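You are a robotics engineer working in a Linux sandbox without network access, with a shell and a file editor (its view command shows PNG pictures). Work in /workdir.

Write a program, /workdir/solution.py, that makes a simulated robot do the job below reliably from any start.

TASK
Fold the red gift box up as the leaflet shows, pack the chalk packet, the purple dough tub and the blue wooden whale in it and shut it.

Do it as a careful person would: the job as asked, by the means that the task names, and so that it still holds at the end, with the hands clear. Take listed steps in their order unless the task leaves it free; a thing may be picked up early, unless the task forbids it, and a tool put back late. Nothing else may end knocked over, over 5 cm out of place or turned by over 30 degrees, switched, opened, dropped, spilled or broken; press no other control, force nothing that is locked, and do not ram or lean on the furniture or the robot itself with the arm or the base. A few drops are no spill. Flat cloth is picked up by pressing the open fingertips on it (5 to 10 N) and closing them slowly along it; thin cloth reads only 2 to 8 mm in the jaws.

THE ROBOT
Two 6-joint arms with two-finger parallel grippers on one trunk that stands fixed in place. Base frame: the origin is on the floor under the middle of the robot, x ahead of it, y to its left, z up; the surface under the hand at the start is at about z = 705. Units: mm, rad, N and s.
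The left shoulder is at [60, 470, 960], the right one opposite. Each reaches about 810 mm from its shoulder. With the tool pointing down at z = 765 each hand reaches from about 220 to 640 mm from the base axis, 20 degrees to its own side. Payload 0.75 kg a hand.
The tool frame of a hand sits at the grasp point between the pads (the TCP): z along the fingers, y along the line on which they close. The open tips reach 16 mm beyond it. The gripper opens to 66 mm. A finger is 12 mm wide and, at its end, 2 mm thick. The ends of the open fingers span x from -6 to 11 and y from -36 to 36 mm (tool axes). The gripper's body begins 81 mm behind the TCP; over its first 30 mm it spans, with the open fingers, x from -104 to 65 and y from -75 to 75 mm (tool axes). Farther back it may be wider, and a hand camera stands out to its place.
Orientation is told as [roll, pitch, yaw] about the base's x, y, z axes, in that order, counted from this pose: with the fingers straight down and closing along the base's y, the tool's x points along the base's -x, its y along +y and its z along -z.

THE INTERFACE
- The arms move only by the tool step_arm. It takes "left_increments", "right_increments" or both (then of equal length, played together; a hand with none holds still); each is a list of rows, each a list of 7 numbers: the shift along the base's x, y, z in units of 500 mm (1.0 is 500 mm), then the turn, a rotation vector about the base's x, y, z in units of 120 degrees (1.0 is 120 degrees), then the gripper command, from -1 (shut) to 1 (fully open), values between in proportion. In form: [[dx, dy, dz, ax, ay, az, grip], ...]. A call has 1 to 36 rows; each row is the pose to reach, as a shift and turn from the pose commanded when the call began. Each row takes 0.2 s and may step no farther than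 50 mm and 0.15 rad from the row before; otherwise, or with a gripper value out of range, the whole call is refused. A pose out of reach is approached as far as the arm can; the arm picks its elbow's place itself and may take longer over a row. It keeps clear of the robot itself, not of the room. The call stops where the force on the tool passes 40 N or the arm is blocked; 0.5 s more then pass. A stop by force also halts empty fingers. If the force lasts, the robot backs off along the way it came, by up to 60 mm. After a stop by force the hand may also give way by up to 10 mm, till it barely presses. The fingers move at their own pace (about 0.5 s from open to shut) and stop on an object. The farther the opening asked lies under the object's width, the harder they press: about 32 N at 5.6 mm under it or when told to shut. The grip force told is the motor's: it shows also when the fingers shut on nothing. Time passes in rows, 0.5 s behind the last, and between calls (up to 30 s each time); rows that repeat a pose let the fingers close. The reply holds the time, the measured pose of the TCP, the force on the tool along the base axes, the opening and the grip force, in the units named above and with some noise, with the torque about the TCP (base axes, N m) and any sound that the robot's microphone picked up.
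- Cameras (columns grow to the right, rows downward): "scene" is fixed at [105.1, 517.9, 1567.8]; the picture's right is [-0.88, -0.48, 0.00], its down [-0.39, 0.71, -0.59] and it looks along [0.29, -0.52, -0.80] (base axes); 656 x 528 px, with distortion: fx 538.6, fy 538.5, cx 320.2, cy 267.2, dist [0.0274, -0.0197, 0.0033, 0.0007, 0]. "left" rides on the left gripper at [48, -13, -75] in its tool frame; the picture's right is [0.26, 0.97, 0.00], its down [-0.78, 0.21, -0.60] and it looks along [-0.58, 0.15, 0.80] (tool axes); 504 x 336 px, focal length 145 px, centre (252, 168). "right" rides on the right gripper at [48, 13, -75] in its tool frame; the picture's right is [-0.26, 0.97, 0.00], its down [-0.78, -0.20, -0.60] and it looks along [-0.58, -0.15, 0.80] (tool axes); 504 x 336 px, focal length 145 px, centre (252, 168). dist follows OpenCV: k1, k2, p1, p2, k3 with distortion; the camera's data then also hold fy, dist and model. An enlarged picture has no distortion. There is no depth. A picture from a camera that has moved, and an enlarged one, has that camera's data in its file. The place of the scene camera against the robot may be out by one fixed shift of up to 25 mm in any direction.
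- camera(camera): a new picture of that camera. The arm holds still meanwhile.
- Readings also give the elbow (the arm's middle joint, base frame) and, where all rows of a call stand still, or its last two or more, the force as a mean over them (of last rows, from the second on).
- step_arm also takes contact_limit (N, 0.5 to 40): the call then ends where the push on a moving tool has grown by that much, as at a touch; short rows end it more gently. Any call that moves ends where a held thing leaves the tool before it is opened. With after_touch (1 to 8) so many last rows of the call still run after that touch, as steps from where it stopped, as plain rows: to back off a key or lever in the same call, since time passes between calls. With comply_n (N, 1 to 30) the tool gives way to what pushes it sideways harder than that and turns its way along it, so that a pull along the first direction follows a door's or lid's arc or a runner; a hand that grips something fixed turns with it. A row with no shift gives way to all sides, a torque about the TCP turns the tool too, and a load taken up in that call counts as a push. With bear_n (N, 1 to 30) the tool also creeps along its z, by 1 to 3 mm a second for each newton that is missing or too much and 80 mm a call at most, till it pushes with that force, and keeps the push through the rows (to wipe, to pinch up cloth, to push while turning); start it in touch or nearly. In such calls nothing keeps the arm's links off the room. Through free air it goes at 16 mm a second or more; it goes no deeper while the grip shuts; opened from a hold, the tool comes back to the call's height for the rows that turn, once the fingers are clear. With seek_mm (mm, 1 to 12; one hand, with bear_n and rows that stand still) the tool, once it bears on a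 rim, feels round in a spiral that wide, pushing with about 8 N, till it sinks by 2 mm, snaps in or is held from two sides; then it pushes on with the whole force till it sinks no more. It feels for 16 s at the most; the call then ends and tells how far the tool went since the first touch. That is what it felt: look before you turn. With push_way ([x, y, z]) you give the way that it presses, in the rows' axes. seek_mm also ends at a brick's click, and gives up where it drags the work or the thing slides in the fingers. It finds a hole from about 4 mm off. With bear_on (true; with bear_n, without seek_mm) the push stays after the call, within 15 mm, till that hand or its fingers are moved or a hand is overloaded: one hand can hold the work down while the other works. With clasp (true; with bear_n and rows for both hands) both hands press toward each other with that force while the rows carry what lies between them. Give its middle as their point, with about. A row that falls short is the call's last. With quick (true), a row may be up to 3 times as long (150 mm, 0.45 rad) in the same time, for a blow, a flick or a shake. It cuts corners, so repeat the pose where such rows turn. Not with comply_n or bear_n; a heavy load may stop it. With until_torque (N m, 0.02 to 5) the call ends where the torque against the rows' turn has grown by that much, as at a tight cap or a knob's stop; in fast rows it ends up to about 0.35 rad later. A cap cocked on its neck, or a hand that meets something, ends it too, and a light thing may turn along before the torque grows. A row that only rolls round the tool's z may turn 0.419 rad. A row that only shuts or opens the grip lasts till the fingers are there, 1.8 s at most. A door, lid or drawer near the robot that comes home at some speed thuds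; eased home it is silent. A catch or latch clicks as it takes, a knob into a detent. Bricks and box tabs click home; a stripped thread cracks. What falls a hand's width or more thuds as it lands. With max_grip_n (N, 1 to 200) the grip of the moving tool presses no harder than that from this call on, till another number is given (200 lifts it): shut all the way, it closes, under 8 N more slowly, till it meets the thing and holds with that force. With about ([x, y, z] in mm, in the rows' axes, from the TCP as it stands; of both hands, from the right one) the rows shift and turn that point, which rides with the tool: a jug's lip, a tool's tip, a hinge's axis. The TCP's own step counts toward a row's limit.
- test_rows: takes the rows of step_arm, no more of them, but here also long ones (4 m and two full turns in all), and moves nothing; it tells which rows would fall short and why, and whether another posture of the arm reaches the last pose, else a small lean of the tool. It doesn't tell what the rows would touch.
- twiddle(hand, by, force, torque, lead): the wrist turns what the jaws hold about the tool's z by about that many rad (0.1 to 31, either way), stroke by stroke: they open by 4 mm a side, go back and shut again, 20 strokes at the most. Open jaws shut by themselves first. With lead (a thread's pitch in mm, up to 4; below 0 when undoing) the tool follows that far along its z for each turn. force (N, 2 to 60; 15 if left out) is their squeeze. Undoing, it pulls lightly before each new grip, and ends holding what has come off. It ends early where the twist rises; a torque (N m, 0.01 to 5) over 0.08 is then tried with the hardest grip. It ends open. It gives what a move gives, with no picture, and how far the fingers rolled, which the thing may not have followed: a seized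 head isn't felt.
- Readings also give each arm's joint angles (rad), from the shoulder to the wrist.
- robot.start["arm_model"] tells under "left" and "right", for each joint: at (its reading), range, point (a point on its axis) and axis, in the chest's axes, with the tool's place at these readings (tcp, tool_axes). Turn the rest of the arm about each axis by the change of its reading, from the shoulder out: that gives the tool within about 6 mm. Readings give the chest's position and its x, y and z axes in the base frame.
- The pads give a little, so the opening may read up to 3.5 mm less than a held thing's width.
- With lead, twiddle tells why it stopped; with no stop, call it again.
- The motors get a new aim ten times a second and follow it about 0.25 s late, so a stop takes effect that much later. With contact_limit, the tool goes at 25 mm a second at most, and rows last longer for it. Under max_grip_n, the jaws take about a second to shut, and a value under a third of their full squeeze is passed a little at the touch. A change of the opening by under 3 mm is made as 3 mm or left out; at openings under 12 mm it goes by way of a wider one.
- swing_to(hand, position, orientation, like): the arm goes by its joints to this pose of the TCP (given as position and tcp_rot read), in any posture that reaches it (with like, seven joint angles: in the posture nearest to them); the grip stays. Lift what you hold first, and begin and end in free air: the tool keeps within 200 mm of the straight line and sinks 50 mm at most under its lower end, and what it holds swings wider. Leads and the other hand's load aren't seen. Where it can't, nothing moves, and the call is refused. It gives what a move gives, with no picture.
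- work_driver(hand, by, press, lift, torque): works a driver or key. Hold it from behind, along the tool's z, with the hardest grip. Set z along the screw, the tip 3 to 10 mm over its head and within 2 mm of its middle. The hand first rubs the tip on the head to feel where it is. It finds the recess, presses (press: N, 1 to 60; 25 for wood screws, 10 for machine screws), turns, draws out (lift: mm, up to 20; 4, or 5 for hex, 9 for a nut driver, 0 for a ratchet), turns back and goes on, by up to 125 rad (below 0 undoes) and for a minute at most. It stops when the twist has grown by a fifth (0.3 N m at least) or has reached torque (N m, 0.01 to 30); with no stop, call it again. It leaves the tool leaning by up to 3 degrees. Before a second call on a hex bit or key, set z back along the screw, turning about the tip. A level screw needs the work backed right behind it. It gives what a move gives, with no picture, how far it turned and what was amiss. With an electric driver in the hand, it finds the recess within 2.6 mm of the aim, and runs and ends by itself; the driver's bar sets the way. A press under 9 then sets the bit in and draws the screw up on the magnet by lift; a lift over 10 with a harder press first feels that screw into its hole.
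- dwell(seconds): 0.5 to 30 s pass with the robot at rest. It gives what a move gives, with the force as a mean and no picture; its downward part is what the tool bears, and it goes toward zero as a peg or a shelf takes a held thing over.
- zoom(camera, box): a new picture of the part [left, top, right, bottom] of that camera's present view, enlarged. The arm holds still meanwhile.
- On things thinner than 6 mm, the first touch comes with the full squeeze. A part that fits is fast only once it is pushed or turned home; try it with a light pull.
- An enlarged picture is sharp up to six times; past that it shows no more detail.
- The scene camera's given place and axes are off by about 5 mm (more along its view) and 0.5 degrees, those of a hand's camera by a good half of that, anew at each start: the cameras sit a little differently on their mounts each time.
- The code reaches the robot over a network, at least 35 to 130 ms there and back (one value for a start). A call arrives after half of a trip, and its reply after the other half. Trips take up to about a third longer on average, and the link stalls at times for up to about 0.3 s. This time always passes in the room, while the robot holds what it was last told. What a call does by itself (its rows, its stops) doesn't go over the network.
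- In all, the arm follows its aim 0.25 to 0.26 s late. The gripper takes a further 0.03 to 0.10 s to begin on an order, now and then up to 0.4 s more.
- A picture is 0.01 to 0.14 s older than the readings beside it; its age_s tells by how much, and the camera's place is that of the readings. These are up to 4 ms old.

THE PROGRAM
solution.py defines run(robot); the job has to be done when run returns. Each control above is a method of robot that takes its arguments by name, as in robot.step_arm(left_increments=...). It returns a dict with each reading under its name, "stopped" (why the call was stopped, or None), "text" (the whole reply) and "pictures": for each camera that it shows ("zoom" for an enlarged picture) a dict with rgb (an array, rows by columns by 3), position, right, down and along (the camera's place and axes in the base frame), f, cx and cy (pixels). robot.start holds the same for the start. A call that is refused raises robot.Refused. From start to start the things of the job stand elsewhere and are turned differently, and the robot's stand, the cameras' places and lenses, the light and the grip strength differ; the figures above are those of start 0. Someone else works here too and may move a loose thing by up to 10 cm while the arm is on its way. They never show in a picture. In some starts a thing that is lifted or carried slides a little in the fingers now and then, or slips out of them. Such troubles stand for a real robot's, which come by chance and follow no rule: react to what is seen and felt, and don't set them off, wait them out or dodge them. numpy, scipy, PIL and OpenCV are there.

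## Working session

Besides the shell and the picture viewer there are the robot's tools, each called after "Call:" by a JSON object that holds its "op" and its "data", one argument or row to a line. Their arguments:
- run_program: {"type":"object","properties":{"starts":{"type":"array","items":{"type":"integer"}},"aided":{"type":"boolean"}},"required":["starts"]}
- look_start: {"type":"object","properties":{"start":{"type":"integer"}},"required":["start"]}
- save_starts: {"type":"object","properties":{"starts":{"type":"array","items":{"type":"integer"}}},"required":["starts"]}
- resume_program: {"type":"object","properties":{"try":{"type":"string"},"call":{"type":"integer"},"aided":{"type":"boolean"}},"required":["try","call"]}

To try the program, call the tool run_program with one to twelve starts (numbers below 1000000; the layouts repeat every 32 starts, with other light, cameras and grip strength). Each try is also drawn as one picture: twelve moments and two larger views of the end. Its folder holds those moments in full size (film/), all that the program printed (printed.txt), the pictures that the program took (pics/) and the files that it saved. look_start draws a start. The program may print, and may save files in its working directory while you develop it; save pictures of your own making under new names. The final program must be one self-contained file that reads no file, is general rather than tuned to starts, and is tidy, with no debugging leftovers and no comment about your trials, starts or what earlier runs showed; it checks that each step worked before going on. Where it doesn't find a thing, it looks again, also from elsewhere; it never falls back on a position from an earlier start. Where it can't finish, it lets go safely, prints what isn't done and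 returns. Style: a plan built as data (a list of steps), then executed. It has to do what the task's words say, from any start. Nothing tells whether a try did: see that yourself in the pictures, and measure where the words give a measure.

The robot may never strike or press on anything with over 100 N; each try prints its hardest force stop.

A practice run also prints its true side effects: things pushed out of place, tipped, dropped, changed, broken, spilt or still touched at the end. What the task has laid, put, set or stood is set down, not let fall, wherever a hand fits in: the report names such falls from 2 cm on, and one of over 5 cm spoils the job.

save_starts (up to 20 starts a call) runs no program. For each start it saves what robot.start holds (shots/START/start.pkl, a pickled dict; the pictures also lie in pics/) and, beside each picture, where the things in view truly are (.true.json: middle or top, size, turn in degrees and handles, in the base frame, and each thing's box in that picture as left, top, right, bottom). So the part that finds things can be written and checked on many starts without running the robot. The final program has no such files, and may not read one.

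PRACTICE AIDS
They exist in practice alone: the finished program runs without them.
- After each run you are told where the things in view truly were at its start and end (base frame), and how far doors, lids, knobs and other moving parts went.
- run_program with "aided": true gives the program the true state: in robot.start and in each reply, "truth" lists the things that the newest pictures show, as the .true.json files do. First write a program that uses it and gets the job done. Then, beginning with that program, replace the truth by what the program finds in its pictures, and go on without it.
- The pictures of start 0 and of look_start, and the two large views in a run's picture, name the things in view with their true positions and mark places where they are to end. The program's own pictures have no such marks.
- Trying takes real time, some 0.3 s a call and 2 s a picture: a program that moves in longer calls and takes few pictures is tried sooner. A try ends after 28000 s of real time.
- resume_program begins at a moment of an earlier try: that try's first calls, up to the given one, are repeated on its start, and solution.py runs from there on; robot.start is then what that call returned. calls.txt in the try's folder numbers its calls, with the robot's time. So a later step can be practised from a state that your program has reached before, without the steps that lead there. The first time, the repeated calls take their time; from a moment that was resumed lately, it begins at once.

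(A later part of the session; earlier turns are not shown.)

```bash
cd /workdir && cat src/c_box.py src/f_fold.py
```

```text
# ---------------------------------------------------------------- the box

CARD = 3.0      # thickness


def box_panels():
    """name: (parent, a point of its crease, direction away from the crease, outline), on the flat blank.

    The origin is the middle of the floor and y points toward the lid."""
    def both(half):
        return half + [(-x, y) for x, y in half[::-1]]

    panels = {
        'floor': (None, (0, 0), (1, 0), both([(91.5, -76.6), (91.5, 76.6)])),
        'front wall': ('floor', (0, -76.6), (0, -1), both([(93.5, -127.7), (93.5, -76.6)])),
        'wall top': ('front wall', (0, -127.7), (0, -1), both([(89, -134.5), (89, -127.7)])),
        'inner wall': ('wall top', (0, -134.5), (0, -1),
                       both([(33, -185), (35, -188), (65, -188), (67, -185), (86, -185), (89, -134.5)])),
        'back wall': ('floor', (0, 76.6), (0, 1), both([(93.5, 76.6), (93.5, 127.6)])),
        'lid': ('back wall', (0, 127.6), (0, 1), both([(87.2, 127.6), (87.2, 270.7)])),
        'lid flap': ('lid', (0, 270.7), (0, 1), both([(82, 270.7), (70.5, 314)])),
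    }
    for side, s in (('right', 1), ('left', -1)):
        def placed(outline, t=1):
            return [(s * x, t * y) for x, y in outline][::s * t]

        panels[f'{side} side'] = ('floor', (91.5 * s, 0), (s, 0),
                                  placed([(91.5, -73.2), (143, -73.2), (143, 73.2), (91.5, 73.2)]))
        for end, t in (('front', -1), ('back', 1)):
            panels[f'{side} {end} ear'] = (f'{side} side', (118 * s, 73.2 * t), (0, t),
                                           placed([(95, 73.2), (141, 73.2), (141, 113.5), (131, 133), (95, 133)], t))
        panels[f'{side} lid wing'] = ('lid', (87.2 * s, 212), (s, 0),
                                      placed([(87.2, 135), (100, 142), (112, 153), (130, 182), (130, 248), (87.2, 264)]))
    return {name: (parent, np.array([*at, CARD / 2]), np.array([*out, 0.0]), np.array(outline, float))
            for name, (parent, at, out, outline) in panels.items()}


PANELS = box_panels()
HULLS = {name: cv2.convexHull(panel[3].astype('f4'))[:, 0].astype(float) for name, panel in PANELS.items()}


def offspring(name):
    """A panel and all that hang on it."""
    return [name] + [n for child, panel in PANELS.items() if panel[0] == name for n in offspring(child)]


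def panel_length(name):
    _, at, out, outline = PANELS[name]
    return np.sort((outline - at[:2]) @ out[:2])[-1 - 4 * (name == 'inner wall')]


class Box:
    """Where the box stands and how far each crease is bent (degrees)."""

    def __init__(self, origin, axes, bends=None):
        self.origin, self.axes = np.array(origin, float), axes
        self.bends = dict.fromkeys(PANELS, 0.0) | (bends or {})

    def frames(self):
        """For each panel, the turn and shift that take it from the flat blank to the room."""
        frames = {None: (self.axes, self.origin)}
        for name, (parent, at, out, _) in PANELS.items():
            r, t = frames[parent]
            bend = turn((out[1], -out[0], 0), self.bends[name])
            frames[name] = (r @ bend, t + r @ (at - bend @ at))
        return frames

    @property
    def yaw(self):
        return heading(self.axes[:, 0])

    def placed(self, x, y, yaw):
        return Box((x, y, TABLE), turn(Z, yaw), self.bends)

    def bent(self, bends):
        return Box(self.origin, self.axes, self.bends | bends)

    def corners(self, names=PANELS):
        """The corners of each of these panels."""
        frames = self.frames()
        return [np.c_[HULLS[name], np.full(len(HULLS[name]), CARD / 2)] @ frames[name][0].T + frames[name][1]
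                for name in names]

    @property
    def top(self):
        return np.vstack(self.corners())[:, 2].max()

    def distance(self, points, but=()):
        """How far the points are from the nearest card, but for some panels."""
        nearest, frames = np.inf, self.frames()
        for name in PANELS.keys() - but:
            (r, t), hull = frames[name], HULLS[name]
            flat = (points - t) @ r
            beside = np.linalg.norm(flat[..., :2] - np.clip(flat[..., :2], hull.min(0), hull.max(0)), axis=-1)
            nearest = np.minimum(nearest, np.hypot(beside, flat[..., 2] - CARD / 2))
        return nearest

    def at(self, x, y, z=0.0):
        return self.origin + self.axes @ (x, y, z)

    def local(self, points):
        return (points - self.origin) @ self.axes

    def holds(self, point):
        return (np.abs(self.local(point)[:2]) < (90, 75)).all()

    def section(self, name, flip=1, along=0.0):
        """The plane across a crease whose parent panel lies flat."""
        _, at, out, _ = PANELS[name]
        return Section(self.at(*at[:2]) + along * self.axes @ np.cross(Z, out), self.axes @ out, self.axes[:, 2], flip)


class Section:
    """A plane across a crease: e points outward from the crease, h up from the table.

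    The jaws close in this plane; roll lifts the outer finger above the inner one."""

    def __init__(self, origin, out, up, flip):
        self.origin, self.out, self.up, self.flip = origin, out, up, flip

    def point(self, e, h):
        return self.origin + e * self.out + h * self.up

    def pose(self, e, h, roll, gap, finger=-1):
        """The pose with the tip of the inner finger (-1), the outer one (1) or their middle (0) at (e, h)."""
        across = self.out * cosd(roll) + self.up * sind(roll)
        z = self.out * sind(roll) - self.up * cosd(roll)
        y = across * self.flip
        return self.point(e, h) - finger * across * gap / 2 - TIP * z, np.stack([np.cross(y, z), y, z], 1), gap

    def local(self, p):
        return np.array([(p - self.origin) @ self.out, (p - self.origin) @ self.up])

    def inner_tip(self, hand):
        """Where the inner finger of a hand has got to: e, h and the roll."""
        p, r = hand.pose()
        across = self.flip * r[:, 1]
        return *self.local(fingertips((p, r)) - across * hand.gap / 2), math.degrees(math.asin(across @ self.up))


# ---------------------------------------------------------------- folding

TAPER = 0.093       # the pads lean apart behind their tips by this much per mm
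SQUARE = -1.5       # roll at which one tip is on the card and the other just over the table
FLUSH = -2.4        # roll at which both touch
FULL_ROLL = 47.0
SLIDES = 42.0       # a flap bent this much more than the roll slides up the pad
PIN = 21.0          # force that pins the card (N)


def set_after(peak):
    """The bend that a crease keeps once it has been bent this far."""
    return max(0.0, 0.6 * (peak - 17))


class Flap:
    """A panel seen along its crease. A narrow strip between two creases may come before it and takes half the bend."""

    def __init__(self, length, strip=0.0):
        self.length, self.strip = length, strip

    def point(self, bend, share=1.0):
        """The point of its outer face at this share of its length."""
        along, normal = np.array([cosd(bend), sind(bend)]), np.array([sind(bend), -cosd(bend)])
        root = self.strip * np.array([cosd(bend / 2), sind(bend / 2)]) + (0, CARD / 2)
        return root + share * self.length * along + CARD / 2 * normal

    def jaw_gap(self, bend, roll, anchor):
        """The gap at which the outer finger meets it while the inner one stands at anchor."""
        across, up = np.array([cosd(roll), sind(roll)]), np.array([-sind(roll), cosd(roll)])
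        edge, normal = self.point(bend) - (anchor, CARD), np.array([sind(bend), -cosd(bend)])
        return edge @ (across - TAPER * up) if bend < roll + 85 else (edge @ normal) / (across @ normal)

    def course(self, bend, most, inmost):
        """Where the inner finger stands, and the (bend, roll) by which the outer one lifts it as far as it can.

        A low flap's edge sticks on the pad and rises with the roll; a steep one slides and can be shut in the jaws."""
        e, h = self.point(bend)
        anchor = max(inmost, e - TAPER * h - OPEN + 4)
        roll = FLUSH if bend < 6 else SQUARE
        held_at, course = (self.point(bend) - (anchor, CARD)) @ (-sind(roll), cosd(roll)), [(bend, roll)]
        while bend - roll < SLIDES and roll < FULL_ROLL and bend < most:
            bend += 3
            edge = self.point(bend) - (anchor, CARD)
            roll = min(FULL_ROLL, heading(edge) - math.degrees(math.asin(held_at / np.linalg.norm(edge))))
            course.append((bend, roll))
        while bend - roll >= SLIDES and bend < most:
            bend = min(most, bend + 5)
            roll = min(roll + 3.5, FULL_ROLL, heading(self.point(bend, 0.75) - (anchor, CARD)))
            course.append((bend, roll))
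        return anchor, course


def ear_poses(box, name, flip, most=140):
    """One finger stands inside the corner, where it backs the side, and the other sweeps the ear round against it."""
    side, _, out, _ = PANELS[name]
    inward, ahead = -box.axes @ PANELS[side][2], box.axes @ out
    anchor = np.array([17.0, -30.0])
    foot = box.at(PANELS[side][1][0], PANELS[name][1][1], CARD) + anchor[0] * inward + anchor[1] * ahead
    overhang = 50 * cosd(box.bends[side]) - 30 * sind(min(0, box.bends[name]))
    swings = np.arange(25, 70)
    clear = anchor[0] - (OPEN + 4) * sind(swings) + 19 * cosd(swings) < -overhang - 8
    first = swings[np.argmax(clear)] if clear.any() else swings[-1]
    tips = [anchor + OPEN * np.array([-sind(first), cosd(first)])]
    for bend in np.linspace(0, most, 15):
        radius = 28 + 4 * bend / 140
        tips.append(radius * np.array([sind(bend), cosd(bend)]) + CARD / 2 * np.array([-cosd(bend), sind(bend)]))
    return [Section(foot, unit(u * inward + v * ahead), box.axes[:, 2], flip).pose(0, 0, 3.5, min(OPEN, math.hypot(u, v)))
            for u, v in tips - anchor]


def tuck_poses(box, name, flip, most=121):
    """One finger stands on the back wall, and the other draws the ear in toward it."""
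    side, _, out, _ = PANELS[name]
    inward, ahead = -box.axes @ PANELS[side][2], box.axes @ out
    anchor = np.array([72.0, 25.0])
    foot = box.at(PANELS[side][1][0], PANELS[name][1][1], CARD) + anchor[0] * inward + anchor[1] * ahead
    tips = [40 * np.array([sind(bend), cosd(bend)]) for bend in np.linspace(22, most, 14)]
    return [Section(foot, unit(u * inward + v * ahead), box.axes[:, 2], flip).pose(0, 0, 5, math.hypot(u, v))
            for u, v in tips - anchor]
```

```bash
cd /workdir && cat src/i_skills.py src/m_plan.py src/y_run.py
```

```text
# ---------------------------------------------------------------- the steps of folding

class Step:
    """A step of the plan. It has several variants; for each, tracks gives the poses of the hands that it needs."""

    variants, tries, moving = (1, -1), 4, ()

    def tracks(self, job, variant):
        return {job.left: self.poses(job.box, variant)}

    def eases(self, job, places, which):
        """How easy each variant would be with the box at these places."""
        return np.array([places.ease(self.tracks(job, variant), which, self.moving) for variant in self.variants])

    def will_do(self, job):
        """Whether the work can go on although the last try has not quite got there."""
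        return False


class Bend(Step):
    """A step that is done once a panel is seen to stay at its goal."""

    def __init__(self, panel, goal, slack=10):
        self.panel, self.goal, self.slack = panel, goal, slack
        self.name = f'fold the {panel}'

    def bend(self, box):
        return box.bends[self.panel] + (box.bends['inner wall'] if self.panel == 'wall top' else 0)

    def done(self, job):
        return self.bend(job.box) >= self.goal

    def will_do(self, job):
        return self.bend(job.box) >= self.goal - self.slack


def plant(hand, pose, grip, aside=np.zeros(3)):
    """Set the fingertips down on the card."""
    if hand.fly(raised(shifted(pose, aside), 68), raised(pose, 8), within=1.2):
        raise Failed('the hand met something on its way down')
    hand.play([raised(pose, h) for h in (5, 3, 1.5, 0.5, 0, 0, 0, 0)], [0, 0, 0, 0, 0, 5, 11, 14], max_grip_n=grip)


def bear(hand, poses, force):
    """Run through the poses while pressing the card to the table."""
    return hand.play(poses, force - 3, bear_n=force, push_way=[0, 0, -1])


def let_spring_back(hand, section):
    """Ease the jaws open round a flap and lift them off it."""
    e, h, roll = section.inner_tip(hand)
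    gaps = np.linspace(hand.gap, OPEN, 2 + int((OPEN - hand.gap) / 9))
    rolls = np.linspace(roll, max(roll - 15, 15), len(gaps))
    hand.play([jaws(section.pose(e, h + 3, *at), told) for *at, told in
               zip([roll, roll, *rolls, rolls[-1]], [gaps[0], gaps[0], *gaps, OPEN], [hand.goal[2]] * 3 + [*gaps])])
    hand.move(raised(hand.goal, 65))


class Crease(Bend):
    """One finger pins the card beside a crease while the other lifts the flap, a little farther with each stroke."""

    tries = 9

    def __init__(self, panel, goal, flap, most, inmost, slack=10, hold=30):
        super().__init__(panel, goal, slack)
        self.flap, self.most, self.inmost, self.hold = flap, most, inmost, hold

    def course(self, box):
        return self.flap.course(max(0.0, self.bend(box)) + (self.panel == 'front wall'), self.most, self.inmost)

    def poses(self, box, flip):
        section, (anchor, course) = box.section(self.panel, flip), self.course(box)
        gap = self.flap.jaw_gap(*course[0], anchor)
        closing = np.linspace(OPEN, gap, 3 + int(max(0, OPEN - gap) / 8))
        poses = [jaws(section.pose(anchor, CARD, SQUARE, max(gap, told)), told) for told in closing]
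        for bend, roll in course[:1] * 2 + course + course[-1:] * 2:
            gap = max(CARD, self.flap.jaw_gap(bend, roll, anchor))
            poses.append(jaws(section.pose(anchor, CARD, roll, gap), max(0, gap - 8)))
        return poses

    def lift_by_edge(self, hand, section, anchor, course):
        """A low flap hangs on the pad by friction alone. A light grip spares the pinning finger; the arm's pull adds to it."""
        rolls, gaps = [roll for _, roll in course], [self.flap.jaw_gap(*at, anchor) for at in course]
        pose = section.pose(anchor, CARD, rolls[0], OPEN)
        plant(hand, pose, 6.5, 14 * section.out)
        bear(hand, [pose] * 3, PIN)
        e, _, roll = section.inner_tip(hand)
        trim = rolls[0] - roll
        bear(hand, [jaws(section.pose(anchor, CARD, rolls[0] + trim, max(gaps[0] + anchor - e, told)), told)
                    for told in (OPEN, OPEN, 62, 59, 56, 53, 53)], PIN)
        if hand.squeeze > 2:
            rows = [(2.5, rolls[0], gaps[0]), (5, rolls[0], gaps[0]), *zip(np.linspace(6, 10, len(course)), rolls, gaps)]
            bear(hand, [jaws(section.pose(anchor - pull, CARD, roll, gap), gap - 10)
                        for pull, roll, gap in np.add(rows + rows[-1:], (0, trim, hand.gap - gaps[0]))], PIN)

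    def perform(self, job, flip):
        hand = job.left
        job.look_before(hand, self.poses(job.box, flip)[0])
        section, (anchor, course) = job.box.section(self.panel, flip), self.course(job.box)
        first, peak = course[0][0], course[-1][0]
        if peak - course[-1][1] < SLIDES and first < 30:
            self.lift_by_edge(hand, section, anchor, course)
        else:
            poses, grip = self.poses(job.box, flip), 11 if peak > 120 else 8
            plant(hand, poses[0], grip, 14 * section.out)
            bear(hand, poses, 1.9 * grip)
        if peak >= self.most:
            job.session.call('dwell', seconds=self.hold)
        let_spring_back(hand, section)
        rest = max(first, set_after(peak))
        if self.panel == 'wall top':
            job.expect({'wall top': rest / 2, 'inner wall': rest / 2}, 10)
        else:
            job.expect({self.panel: rest}, 15)
            job.expect({ear: job.box.bends[ear] for ear in offspring(self.panel)[1:] if 'ear' in ear}, 8)


class FirmRoot(Bend):
    """The outer finger slides under the inner wall up to the narrow wall top, and pinches that upright."""

    def poses(self, box, flip):
        section, (r, t) = box.section('wall top', flip), box.frames()['inner wall']
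        anchor = section.local(r @ (0, -185, 0) + t)[0] - OPEN + 3.5
        gap = 8.3 - anchor
        under = zip([SQUARE, SQUARE, 0, 4, 8, 10, 10, 8, 5, 2, 0, *[SQUARE] * 3], [OPEN, OPEN, *np.linspace(62, gap, 10), gap, gap])
        over = zip([SQUARE, SQUARE, *np.linspace(0, 44, 14), 44, 44], gap - np.r_[0, 0, np.linspace(1, 9, 14), 9, 9])
        return ([section.pose(anchor, CARD, *at) for at in under]
                + [jaws(section.pose(anchor, CARD, roll, gap), max(0, gap - 8)) for roll, gap in over])

    def perform(self, job, flip):
        hand = job.left
        job.look_before(hand, self.poses(job.box, flip)[0])
        section, poses = job.box.section('wall top', flip), self.poses(job.box, flip)
        plant(hand, poses[0], 14, 14 * section.out)
        bear(hand, poses, 26)
        job.session.call('dwell', seconds=30)
        let_spring_back(hand, section)
        job.expect({'wall top': 65}, 20)
        job.expect({'inner wall': job.box.bends['inner wall']}, 6)


class SweepEar(Bend):
    """Turn an ear inward, round a finger that stands in the corner."""

    grip, push, hold, back_to, rest = 8, 14, 0.5, 7, 72

    def poses(self, box, flip):
        return ear_poses(box, self.panel, flip)

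    def stroke(self, hand, poses):
        return hand.path([poses[0], poses[0], *poses, (None, None, poses[-1][2] - 4), (None,)], swivel=0.08)

    def perform(self, job, flip):
        hand, side = job.left, PANELS[self.panel][0]
        job.look_before(hand, self.poses(job.box, flip)[0])
        poses = self.poses(job.box, flip)
        plant(hand, poses[0], self.grip)
        bear(hand, self.stroke(hand, poses), self.push)
        job.session.call('dwell', seconds=self.hold)
        off = hand.pose()[0] - poses[-1][0] + 4 * Z
        hand.move((poses[-1][0] + off,), (None,), *[shifted(pose, off) for pose in poses[:self.back_to - 1:-1]], swivel=0.12)
        hand.move(raised(hand.goal, 70))
        job.expect({self.panel: self.rest}, 20)
        job.expect({side: job.box.bends[side]}, 7)


class TuckEar(SweepEar):
    """Draw a back ear on past square, so that the back wall will rise behind it."""

    grip, push, hold, back_to, rest = 30, 16, 30, 2, 92

    def poses(self, box, flip):
        return tuck_poses(box, self.panel, flip)

    def stroke(self, hand, poses):
        return poses[:1] * 2 + poses + poses[-1:] * 2


def front_bends(wall, top, inner, rest):
    """The bends of the front wall and the two panels on it, and of the sides and ears that it takes in."""
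    return ({name: rest for name in PANELS if name.endswith(('side', 'front ear'))}
            | {'front wall': wall, 'wall top': top, 'inner wall': inner})


def inner_wall_point(wall, over, far):
    """(e, h) from the front crease of a point on the outside of the inner wall, which is bent over against the front wall."""
    return (np.array([0, CARD / 2]) + 51 * toward(wall)[:2] + 7 * toward(wall + min(85, 0.62 * over))[:2]
            + far * toward(wall + over)[:2] + CARD / 2 * toward(wall + over - 90)[:2])


class RollIn(Step):
    """Lever the front wall up over the ears by its inner wall, fold that down, and draw its two tabs into the floor."""

    name, tries = 'roll the front wall over the ears and click it home', 5
    # The front wall's bend, how far the inner wall is bent over, how far along each of them a finger bears,
    # and how far the outer finger keeps off. At the end the hand draws the whole box along by SLIDE.
    LEVER = [(62, 104, 42, 37, 22), (72, 106, 42, 36, 12), (82, 107, 42, 35, 3), (90, 102, 42, 35, 0)]
    FOLD = [(90, 102, 42, 35, 0), (90, 115, 36, 37, 0), (90, 130, 27, 40, 0), (90, 143, 20, 42, 0), (90, 153, 16, 43, 0)]
    SLIDE = 12
    # The inner fingertip's height and the gap. The finger rises, which helps the tabs over the floor.
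    SQUEEZE = [(16, 22), (19, 16), (22, 12), (24, 12)]
    STATES = [front_bends(*bends) for bends in ((89.5, 84, 96, 89.5), (86, 80, 62, 89), (55, 60, 50, 83), (48, 55, 35, 81))]

    def __init__(self):
        self.doubled = False

    def astride(self, section, course):
        poses = []
        for wall, over, outer, inner, off in course:
            tip = inner_wall_point(wall, over, inner)
            across = Flap(outer).point(wall) + (off, 0) - tip
            poses.append(section.pose(*tip, heading(across), np.linalg.norm(across)))
        return poses

    def entry(self, box, flip):
        """The way onto the inner wall, which presses it on the ears; or round it, if it is down already."""
        section, wall = box.section('front wall', flip), box.bends['front wall']
        if wall > 75:
            return [section.pose(-50, h, 0, OPEN) for h in (85, 70, 45, 20)]
        over = min(box.bends['wall top'] + box.bends['inner wall'], 150 - wall)
        return [section.pose(*inner_wall_point(wall, at, 38), -14, OPEN) for at in np.linspace(over - 22, 160 - wall, 6)]

    def poses(self, box, flip):
        return self.entry(box, flip) + self.astride(box.section('front wall', flip), self.LEVER + self.FOLD)

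    def done(self, job):
        return job.session.clicks >= 2

    def will_do(self, job):
        return self.doubled and job.box.bends['front wall'] > 82

    def draw_home(self, hand, section, grip):
        """Squeeze the two walls together, then slide down them with a lighter grip."""
        for h, gap in self.SQUEEZE:
            hand.move(jaws(section.pose(2 - gap, h, 8, gap), max(0, gap - 12)), (None,), step=2, max_grip_n=200)
        hand.move(jaws(section.pose(-8.5, 24, 0, 10), 0), (None,), step=2, swivel=0.05)
        hand.move(jaws(section.pose(-8.5, 24, -4, 10), 0), (None,), (None,), max_grip_n=grip)
        bear(hand, [hand.goal] * 12, 27)
        hand.reckon(27)
        self.doubled = hand.gap < 10.5

    def perform(self, job, flip):
        hand, sprung = job.left, job.box.bends['front wall'] <= 75
        job.look_before(hand, job.box.section('front wall', flip).pose(-30, 20, 0, OPEN))
        section, entry = job.box.section('front wall', flip), self.entry(job.box, flip)
        hand.fly(raised(entry[0], 25), entry[0], within=1.5)
        hand.move(*entry[1:], step=4, max_grip_n=12)
        lever = self.astride(section, self.LEVER)
        job.box = job.box.placed(*job.box.at(0, self.SLIDE * sprung)[:2], job.box.yaw)
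        section = job.box.section('front wall', flip)
        fold = self.astride(section, self.FOLD)
        if sprung:
            job.session.clicks = 0
            bear(hand, hand.path([*lever, fold[0], (None,)], step=2, swivel=0.05), 9)
            hand.reckon(9)
        blocked = hand.move(*fold[1 if sprung else -1:], step=2, swivel=0.05, contact_limit=20)
        for grip in (14, 18, 16):
            if not blocked and not self.done(job):
                hand.move(fold[-1], step=4)
                self.draw_home(hand, section, grip)
        hand.move(jaws(raised(hand.goal, 3), OPEN), (None,), (None,), (None,), max_grip_n=200)
        hand.move(raised(hand.goal, 80), step=10)
        if self.done(job):
            job.lock(self.STATES[0])
        else:
            job.tell_apart(job.overview(60, np.array([0, 180]), 400), self.STATES, 7)


def lid_point(wall, lid, far):
    """(e, h) from the back crease of a point on the outside of the lid, this far from its own crease."""
    return (np.array([0, CARD / 2]) + 51 * toward(wall)[:2] + far * toward(wall + lid)[:2]
            + CARD / 2 * toward(wall + lid - 90)[:2])


class RaiseLid(Bend):
    """One hand tips the box by its front wall, so that the other can get under the lid and stand it up."""

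    variants = [(holder, flip, lean, slide) for holder, leans, slides in (('left', (0,), (0, 60, 120)), ('right', (-35, 0, 35), (0,)))
                for flip in (1, -1) for lean in leans for slide in slides]
    # The box's tilt, the share of its slide toward the lifting hand, and that hand's e and h.
    COURSE = np.array([(20, 0, 215, 68), (20, 0, 160, 68), (8, 0, 158, 70), (-4, 0, *lid_point(23, 12, 118)),
                       (-6, 0.15, *lid_point(35, 19, 118)), (-6, 0.45, *lid_point(50, 28, 118)),
                       (-6, 0.75, *lid_point(63, 37, 118)), (-6, 1, *lid_point(76, 45, 118))])

    def hold(self, box, variant, tilt, share):
        _, flip, lean, slide = variant
        front = box.section('front wall', flip)
        pose = leaned(front.pose(-3.4, 14, 0, 0, 0), front.point(-3.4, 14), turn(front.out, lean))
        return shifted(leaned(pose, front.point(1.5, 0), turn(box.axes[:, 0], tilt)), -front.out * share * slide)

    def tracks(self, job, variant):
        holder, lifter = (job.left, job.right)[::1 if variant[0] == 'left' else -1]
        back = job.box.section('back wall')
        axes = tool(heading(back.out) + 180, heading(back.out), 62)
        rows = between_rows(self.COURSE, 6)
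        return {holder: [self.hold(job.box, variant, 0, 0)] + [self.hold(job.box, variant, *row[:2]) for row in rows],
                lifter: [(back.point(e + share * variant[3], h) - TIP * axes[:, 2], axes, 40)
                         for _, share, e, h in [(0, 0, 228, 68), *rows]]}

    def perform(self, job, variant):
        holder, lifter = self.tracks(job, variant)
        job.park(lifter)
        job.look_before(holder, self.hold(job.box, variant, 0, 0))
        holding, lifting = self.tracks(job, variant).values()
        job.take_wall(holder, holding[0], 25)
        back = job.box.axes[:, 1]
        job.approach(lifter, raised(shifted(lifting[0], 10 * back), 50))
        lifter.fly(lifting[0], within=3)
        holder.play([self.hold(job.box, variant, tilt, 0) for tilt in (*np.linspace(0, 20, 8), 20)])
        if not play_together({holder: holding[1:] + holding[-1:], lifter: lifting[1:] + lifting[-1:]}):
            job.session.call('dwell', seconds=30)
            lifter.play(lifting[:18:-2])
        lifter.move(shifted(lifter.goal, 80 * back))
        holder.move(self.hold(job.box, variant, 0, 1))
        job.leave_wall(holder)
        job.box = job.box.placed(*job.box.at(0, variant[3])[:2], job.box.yaw)
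        job.expect({'back wall': 45}, 15)
        job.expect({'lid': 13}, 5)
        job.park(job.right)

# ---------------------------------------------------------------- the plan

def make_plan(box):
    """The steps in the leaflet's order. The flap is creased less than the wings, since its spring holds the lid shut."""
    sides = ('right', 'left') if box.axes[0, 0] > 0 else ('left', 'right')
    side, wing = Flap(51.5), Flap(43)
    return [
        *[Crease(f'{name} side', 72, side, most=160, inmost=-34) for name in sides],
        *[SweepEar(f'{name} {end} ear', 58) for end in ('front', 'back') for name in sides],
        Crease('wall top', 25, Flap(50.5, 6.8), most=80, inmost=-56, hold=0.5),
        FirmRoot('wall top', 72),
        Crease('front wall', 45, Flap(58), most=92, inmost=-23),
        *[Crease(f'{name} side', 79, side, most=97, inmost=-30) for name in sides],
        RollIn(),
        *[Crease(f'{name} lid wing', 90, wing, most=160, inmost=-30, slack=4) for name in sides],
        Crease('lid flap', 60, wing, most=130, inmost=-30, slack=6, hold=0.5),
        *[TuckEar(f'{name} back ear', 86, slack=4) for name in sides],
        RaiseLid('back wall', 30),
        Pack(CHALK, (-34, 0), 90),
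        Pack(TUB, (34, 39), 90),
        Pack(WHALE, (33, -19), 0),
        Shut(),
    ]


def run(robot):
    job, to_do = Job(robot), None
    try:
        job.look_round()
        to_do = make_plan(job.box)
        while to_do:
            job.carry_out(to_do[0], to_do[1:])
            to_do.pop(0)
        print('The box is folded, packed and shut.')
    except Failed as why:
        print(f'Stopped, since {why}. Not done:', ', '.join(step.name for step in to_do) if to_do else 'the whole job')
    try:
        job.let_go()
        job.park(job.left)
    except Failed as why:
        print(f'The hands could not be taken clear, since {why}.')
```

```bash
cd /workdir && cat src/l_job.py src/h_place.py
```

```text
# ---------------------------------------------------------------- the job

class Job:
    """The two hands, and what is known of the box, the presents and the room."""

    def __init__(self, robot):
        self.session = Session(robot)
        self.left, self.right = Hand(self.session, 'left'), Hand(self.session, 'right')
        self.box = self.room = None
        self.doubts = {}        # how far each bend may be off (degrees)
        self.places = {}        # where each present was last seen, and its yaw
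        self.surveyed = False   # whether the box has been seen whole since it was last touched

    # ---- getting about

    @property
    def safe_height(self):
        return max(TABLE + 50, self.box.top if self.box else 0) + 45

    def over(self, hand, pose):
        return hand.arm.pulled_in(raised(pose, max(0, self.safe_height - fingertips(pose)[2])))

    def approach(self, hand, pose):
        """Bring an empty hand to a pose from above."""
        if fingertips(hand.pose())[2] < self.safe_height - 10:
            hand.move(self.over(hand, hand.goal))
        if hand.gap < OPEN - 2:
            hand.move((None, None, OPEN), (None,), (None,), max_grip_n=200)
        hand.swing(self.over(hand, pose))
        if fingertips(pose)[2] < self.safe_height and hand.fly(hand.arm.pulled_in(pose)):
            raise Failed('the hand met something on its way down')

    def park(self, hand):
        spot = np.array([330, 1.1 * hand.arm.shoulder[1], TABLE + 320])
        if np.linalg.norm(hand.pose()[0] - spot) > 40:
            self.approach(hand, (spot, DOWN))

    def make_way_for(self, hand):
        self.park(self.right if hand is self.left else self.left)

    def look_at(self, hand, point, yaws, distance, least_lean=0):
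        self.approach(hand, lookout(hand, point, yaws, distance, least_lean))

    # ---- keeping track of the box

    def expect(self, bends, doubt):
        self.box = self.box.bent(bends)
        self.doubts |= dict.fromkeys(bends, doubt)

    def lock(self, bends):
        """Take note of creases that can no longer move."""
        self.box = self.box.bent(bends)
        self.doubts = {name: doubt for name, doubt in self.doubts.items() if name not in bends}

    def refit(self, box, cam, spread, least_share):
        """Fit the box to a picture, and keep the result if enough of its edges bear it out."""
        box, covariance, share = fit_box(box, cam, spread, self.doubts)
        if share > least_share:
            self.box = box
            left = np.maximum(2.5, 1.5 * np.sqrt(np.diag(covariance)[6:]))
            self.doubts = {name: min(doubt, new, 8) for (name, doubt), new in zip(self.doubts.items(), left)}
        return share > least_share

    def survey(self):
        """Find the box and its bends from high above it, looking wider and from elsewhere if need be."""
        fresh, yaws = [name for name, doubt in self.doubts.items() if doubt > 10], np.array([0, 180])
        for reach, turned, distance in ((40, 0, 420), (160, 0, 460), (260, 70, 460), (260, -70, 460)):
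            cam = self.overview(reach, turned + yaws, distance)
            box = locate_box(self.box, cam, reach, self.box.yaw + np.arange(-reach / 4, reach / 4 + 1, 5))[0]
            for name in fresh:
                box = fit_box(box, cam, [4, 4, 1, 0.2, 0.2, 1.5], {other: 3 for other in self.doubts if other != name})[0]
                box = box.bent({name: scan_bend(box, cam, name, self.doubts[name])})
            if self.refit(box, cam, [4, 4, 2, 0.3, 0.3, 1.5], 0.8 - reach / 1500):
                break
        else:
            raise Failed('the box is not to be seen')
        if any(self.doubts[name] > 5 for name in fresh):
            self.refit(self.box, self.overview(40, yaws + 60, 330), [4, 4, 2, 0.3, 0.3, 1.5], 0.7)
        self.box, self.surveyed = self.box.placed(*self.box.origin[:2], self.box.yaw), True

    def overview(self, reach, yaws, distance):
        corners = np.vstack(self.box.corners())
        middle = (corners.min(0) + corners.max(0)) / 2
        self.look_at(self.left, middle, self.box.yaw + yaws, distance)
        return self.left.view(corners + reach * np.sign(corners - middle) * (1, 1, 0))

    def tell_apart(self, cam, states, doubt):
        """Take the box to be in that one of some states which fits a picture best. Gives it, and the share of edges found."""
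        fits = []
        for bends in states:
            box = locate_box(self.box.bent(bends), cam, 60, self.box.yaw + np.arange(-15, 16, 5))[0]
            fits.append((*fit_box(box, cam, [4, 4, 2, 0.3, 0.3, 1.5], {}), bends))
        box, _, share, bends = max(fits, key=lambda fit: fit[2])
        self.box = box.placed(*box.origin[:2], box.yaw)
        self.expect(bends, doubt)
        return bends, share

    def look_before(self, hand, pose):
        """Look at the box from just above where the hand is going, so that the arm's errors cancel."""
        self.surveyed = False
        self.approach(hand, raised(pose, 110))
        if not self.refit(self.box, hand.view(), [3, 3, 2, 0.3, 0.3, 0.7], 0.65):
            raise Failed('the box is not where it was')

    # ---- keeping track of the presents

    def on_ground(self, place):
        """The point of the box's floor, the tray's floor or the table under a place."""
        return np.r_[place[:2], TABLE + (CARD if self.box.holds(place) else TRAY_FLOOR * self.room.in_tray(place))]

    def find(self, present):
        """Look for a present where it was last, then farther round, then in the box and in the tray."""
        last = self.places[present.name][0]
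        for point, reach, yaws in ((last, 110, (0, 180)), (last, 220, (90, -90)), (self.box.origin, 220, (45, -135)),
                                   (self.room.tray[0], 260, (45, -135))):
            hand, point = self.left if point[1] > 0 else self.right, self.on_ground(point)
            self.make_way_for(hand)
            self.look_at(hand, point, yaws, 200 + reach)
            cam = hand.view(point + block(*[(-reach - 40, reach + 40)] * 2, 0, 0))
            seen = present.find(cam, point, reach, self.room.is_open)
            if seen:
                self.places[present.name] = self.on_ground(seen[0]), seen[1]
                return
        raise Failed(f'the {present.name} is not to be seen')

    # ---- moving the box

    def take_wall(self, hand, pose, force):
        if hand.fly(jaws(shifted(pose, -55 * pose[1][:, 2]), 38), jaws(pose, 38), within=1.5):
            raise Failed('the hand met something on its way down')
        hand.move((None, None, 0), (None,), (None,), max_grip_n=force)
        if not 1 < hand.gap < 14:
            raise Failed('the hand has missed the wall')

    def leave_wall(self, hand):
        hand.move((None, None, 34), (None,), (None,))
        hand.move(shifted(hand.goal, -60 * hand.goal[1][:, 2]))

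    def handles(self, box):
        """Poses by which the box can be moved: holding a side that stands, or else pressing on its floor."""
        sides = [name for name in ('left side', 'right side') if box.bends[name] > 60]
        if not sides:
            return [Section(box.at(0, y), box.axes[:, axis], Z, flip).pose(0, CARD, 0, OPEN, 0)
                    for y, axis in ((40, 0), (40, 1)) for flip in (1, -1)]
        return [box.section(name, flip).pose(*(26 * toward(box.bends[name])[:2]), box.bends[name] - 90, 0, 0)
                for name in sides for flip in (1, -1)]

    def move_box(self, route):
        """Slide the box along the route, as far as one hold can take it."""
        hand = self.left
        tracks = list(zip(*[self.handles(self.box.placed(*place)) for place in route]))

        def range_of(index):
            eases = [float(ease_of(hand, self.room, *stacked(tracks[index][:n + 1]))) for n in range(len(route))]
            clear = self.box.distance(on_hand(BODY, *tracks[index][0][:2])).min() > 5
            return clear, sum(ease > 0.2 for ease in eases), eases[-1] if eases[-1] > 0.2 else eases[0]

        index = max(range(len(tracks)), key=range_of)
        count = max(2, range_of(index)[1])
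        self.look_before(hand, tracks[index][0])
        first = self.handles(self.box)[index]
        track = [shifted(pose, first[0] - tracks[index][0][0]) for pose in tracks[index][:count]]
        if first[2] == OPEN:
            plant(hand, first, 8)
            bear(hand, hand.path([first, *track, track[-1]], step=8), 12)
            hand.move(raised(jaws(hand.pose(), OPEN), 40))
        else:
            self.take_wall(hand, first, 20)
            hand.move(*[raised(pose, 1) for pose in track], (None,), step=12, swivel=0.06)
            self.leave_wall(hand)
        moved = self.box.placed(*route[count - 1])
        self.places |= {name: (moved.at(*self.box.local(place)), yaw + moved.yaw - self.box.yaw)
                        for name, (place, yaw) in self.places.items() if self.box.holds(place)}
        self.box = moved

    def make_room(self, step, later):
        """Move the box till the hands can do this step, and give the variant that they do most easily."""
        for moves in range(6):
            places = Places(self.box, self.room, False)
            eases = step.eases(self, places, [places.here])[:, 0]
            if max(eases) > 0.7 - 0.12 * moves:
                break
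            handles = self.handles(self.box)
            route = find_route(self.box, self.room, [{self.left: [pose]} for pose in handles], handles[0][2] < OPEN,
                               [partial(other.eases, self) for other in (step, *later[:7])])
            if len(route) < 2:
                break
            self.move_box(route)
            self.survey()
        if max(eases) < 0.05:
            raise Failed('there is no place where the hands can do it')
        return step.variants[int(np.argmax(eases))]

    # ---- getting to know the place

    def calibrate(self, hand, first, point, box, trust):
        pictures = [first]
        for pose in calibration_poses(hand.arm, point):
            if self.room is None or self.room.clearance(on_hand(np.vstack([FINGERS, BODY]), *pose)).min() > 15:
                hand.fly(pose)
                pictures.append(hand.picture())
        box, agreeing = calibrate(hand.arm, pictures, box, trust)
        hand.goal = (*hand.pose(), OPEN)
        return box, agreeing, pictures

    def find_blank(self):
        """Find the flat blank, and learn the left arm's errors from it. Gives the pictures taken."""
        for x, y, yaw in ((400, 280, 0), (400, 280, 180), (380, 100, 90), (380, 480, -90)):
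            point = np.array([x, y, TABLE])
            self.look_at(self.left, point, (yaw,), 460)
            first = self.left.picture()
            box, cover = locate_box(Box(point, np.eye(3)), self.left.arm.camera(first), 280, np.arange(0, 360, 6))
            if cover > 0.4:
                point = np.clip(box.origin, (350, 250, 0), (450, 400, TABLE))
                box, agreeing, pictures = self.calibrate(self.left, first, point, box, 40)
                if agreeing >= 4:
                    self.box = box
                    return pictures
        raise Failed('the flat box is not to be seen')

    def find_presents(self):
        """Find the tray and what lies in it. Gives the tray and the pictures taken."""
        hand, pictures, point = self.right, [], np.array([420, -150, TABLE + TRAY_FLOOR])
        for yaw, reach in ((90, 260), (90, 200), (-90, 260), (0, 260), (180, 260)):
            self.look_at(hand, point, (yaw,), 440)
            pictures.append(hand.picture(point + block((-reach, reach), (-reach, reach), 0, 0)))
            cam = hand.arm.camera(pictures[-1])
            tub = TUB.find(cam, point, reach)
            if tub and np.linalg.norm(tub[0] - point) < 40:
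                found = {present: present.find(cam, tub[0], 125) for present in (CHALK, TUB, WHALE)}
                if all(found.values()):
                    self.places = {present.name: place for present, place in found.items()}
                    return find_tray(cam, tub[0]), pictures
            point = tub[0] if tub else point
        raise Failed('the presents are not to be seen')

    def look_round(self):
        self.park(self.right)
        pictures = self.find_blank()
        for y, yaw in ((420, 0), (130, 0), (480, -90)):
            self.look_at(self.left, np.array([520, y, TABLE]), (yaw,), 440)
            pictures.append(self.left.picture())
        cams = [self.left.arm.camera(picture) for picture in pictures]
        self.survey()
        self.park(self.left)
        end = min((self.box.at(0, y) for y in (-110, 230)), key=lambda point: point[1])
        self.look_at(self.right, end, (90, -90), 420)
        pictures = self.calibrate(self.right, self.right.picture(), end, self.box, 5)[2]
        tray, more = self.find_presents()
        self.room = Room(cams + [self.right.arm.camera(picture) for picture in pictures + more], self.box, tray)
        self.park(self.right)

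    # ---- working through the plan

    def let_go(self):
        """Open both hands and lift them clear."""
        for hand in (self.left, self.right):
            if fingertips(hand.pose())[2] < self.safe_height - 10:
                if hand.gap > 25 and hand.squeeze > 4:
                    hand.touch(fingertips(hand.pose())[2] - TABLE)
                hand.move(jaws(hand.pose(), min(OPEN, hand.gap + 20)), (None,), (None,), max_grip_n=200)
                hand.move(self.over(hand, hand.goal))
        self.park(self.right)

    def carry_out(self, step, later):
        """Try a step till it is seen to be done."""
        tries, mishaps = 0, 0
        while True:
            if not self.surveyed:
                self.survey()
            if step.done(self) or tries >= step.tries and step.will_do(self):
                return
            if tries >= step.tries:
                raise Failed('it has not worked in several tries')
            try:
                variant = self.make_room(step, later)
                self.surveyed = False
                step.perform(self, variant)
                tries += 1
            except Failed:
                mishaps, self.surveyed = mishaps + 1, False
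                if mishaps > 4:
                    raise
                self.let_go()

# ---------------------------------------------------------------- where the box must stand for a step

def both_sides(points):
    return np.array([(x, side * y, z) for x, y, z in points for side in (1, -1)], float)


# Points on the outside of an open hand, in tool axes.
FINGERS = both_sides([(2, 36, 16), (15, 55, -30), (-15, 55, -30)])
BODY = both_sides([(0, 62, -55), (18, 76, -72), (-18, 76, -72), (0, 76, -98), (0, 30, -72), (64, 28, -71), (64, 28, -93),
                   (-75, 24, -95), (-115, 24, -95), (-115, 24, -135), (35, 35, -200), (-35, 35, -200)])


def on_hand(points, p, r):
    return p[..., None, :] + points @ np.swapaxes(r, -1, -2)


def stacked(poses):
    return np.array([pose[0] for pose in poses]), np.array([pose[1] for pose in poses])


def ease_of(hand, room, p, r):
    """How easily a hand follows paths that run along the last axis: 0 is at the limit of its reach or room, 1 is at ease."""
    on_table = np.where(p[..., 2] < TABLE + 30, p[..., 0] - room.front, np.inf).min(-1)
    clear = room.clearance(on_hand(np.vstack([FINGERS, BODY]), p, r)).min((-1, -2))
    return np.min([hand.arm.margins(p, r) / 0.2, clear / 25, on_table / 20], 0)


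class Places:
    """A grid of places (x, y, yaw) to which the box could be moved, with the one where it stands."""

    STRIDE = np.array([20, 20, 15])

    def __init__(self, box, room, may_turn):
        self.box, self.room = box, room
        here = np.array([*box.origin[:2], box.yaw])
        low = np.minimum(np.ceil(((230, -60) - here[:2]) / self.STRIDE[:2]), 0).astype(int)
        high = np.maximum(((600, 620) - here[:2]) // self.STRIDE[:2], 0).astype(int)
        grid = np.mgrid[low[0]:high[0] + 1, low[1]:high[1] + 1, :24 if may_turn else 1]
        self.shape = grid.shape[1:]
        self.all = here + grid.reshape(3, -1).T * self.STRIDE
        self.here = np.ravel_multi_index((*-low, 0), self.shape)
        self.turns = Rotation.from_euler('z', self.all[:, 2:] - box.yaw, degrees=True).as_matrix()

    def carried(self, points, which):
        """Where points that go with the box would be at these places."""
        origins = np.c_[self.all[which, :2], np.full(len(which), self.box.origin[2])]
        return (points - self.box.origin) @ np.swapaxes(self.turns[which], 1, 2) + origins[:, None]

    def ease(self, tracks, which, moving=()):
        """How easily the hands follow their tracks, which go with the box, at these places."""
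        eases = []
        for hand, poses in tracks.items():
            p, r = stacked(poses[:-1:max(1, len(poses) // 5)] + poses[-1:])
            eases.append(np.minimum(ease_of(hand, self.room, self.carried(p, which), self.turns[which, None] @ r),
                                    self.box.distance(on_hand(BODY, p, r), moving).min() / 8))
        return np.min(eases, 0)

    def crowding(self):
        """How badly the box comes up against other things, or hangs over the table's edge, at each place."""
        which, frames = np.arange(len(self.all)), self.box.frames()
        outline = np.vstack([SAMPLES[name][0][::9] @ frames[name][0].T + frames[name][1] for name in PANELS])
        middles = self.carried(np.array([self.box.origin, self.box.at(0, 90)]), which)
        corners = self.carried(self.box.corners(['floor'])[0], which)
        return (np.maximum(0, 18 - self.room.clearance(self.carried(outline, which))).sum(1) / 10
                + np.maximum(0, self.room.front + 85 - middles[..., 0].min(1)) / 3
                + np.maximum(0, self.room.front + 10 - corners[..., 0].min(1)) / 12)

    def costs(self, toll):
        """The cost of the cheapest way to each place, given the toll for passing each."""
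        lengths = np.linalg.norm(np.mgrid[-1:2, -1:2, -1:2], axis=0)
        cost = np.full(self.shape, np.inf)
        cost.flat[self.here] = 0
        for _ in range(60):
            fenced = np.pad(cost, ((1, 1), (1, 1), (0, 0)), constant_values=np.inf)
            nearest = grey_erosion(fenced, structure=-lengths, mode='wrap')[1:-1, 1:-1]
            cost = np.minimum(cost, nearest + toll.reshape(self.shape))
        return cost.ravel()

    def route(self, cost, to):
        """The cheapest way from here to a place, as a list of places."""
        route = [to]
        while route[0] != self.here:
            apart = self.all - self.all[route[0]]
            apart = np.c_[apart[:, :2], wrap(apart[:, 2])] / self.STRIDE
            near = np.flatnonzero((np.abs(apart).max(1) < 1.5) & (cost < cost[route[0]]))
            route.insert(0, near[np.argmin(cost[near] + np.linalg.norm(apart[near], axis=1))])
        return route


def find_route(box, room, handles, may_turn, wants):
    """A way for the box to a place that suits the first of the wants, and those after it too if possible.

    The handles are the ways to take hold of it; each want rates places."""
    places = Places(box, room, may_turn)
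    crowding = places.crowding()
    toll = np.where(crowding < crowding[places.here] + 10, crowding, np.inf)
    which = np.flatnonzero(np.isfinite(toll))
    held = np.max([places.ease(tracks, which) for tracks in handles], 0)
    toll[which] += np.where(held > min(0.3, held[which == places.here][0] - 0.1), 3 * np.maximum(0, 1 - held), np.inf)
    cost = places.costs(toll)
    which = np.flatnonzero(np.isfinite(cost))
    worth, lasting = -cost[which] / 60 - crowding[which] / 4, 1.0
    for index, want in enumerate(wants):
        ease = want(places, which).max(0)
        if index == 0:
            worth += 12 * np.minimum(ease, 0.6) + 3 * np.minimum(ease, 1.3)
        else:
            lasting = np.minimum(lasting, np.clip(ease - 0.4, 0, 0.8))
            worth += 0.5 * lasting
        keep = np.argsort(-worth)[:500]
        which, worth, lasting = which[keep], worth[keep], np.broadcast_to(lasting, ease.shape)[keep]
    return places.all[places.route(cost, which[0])]
```

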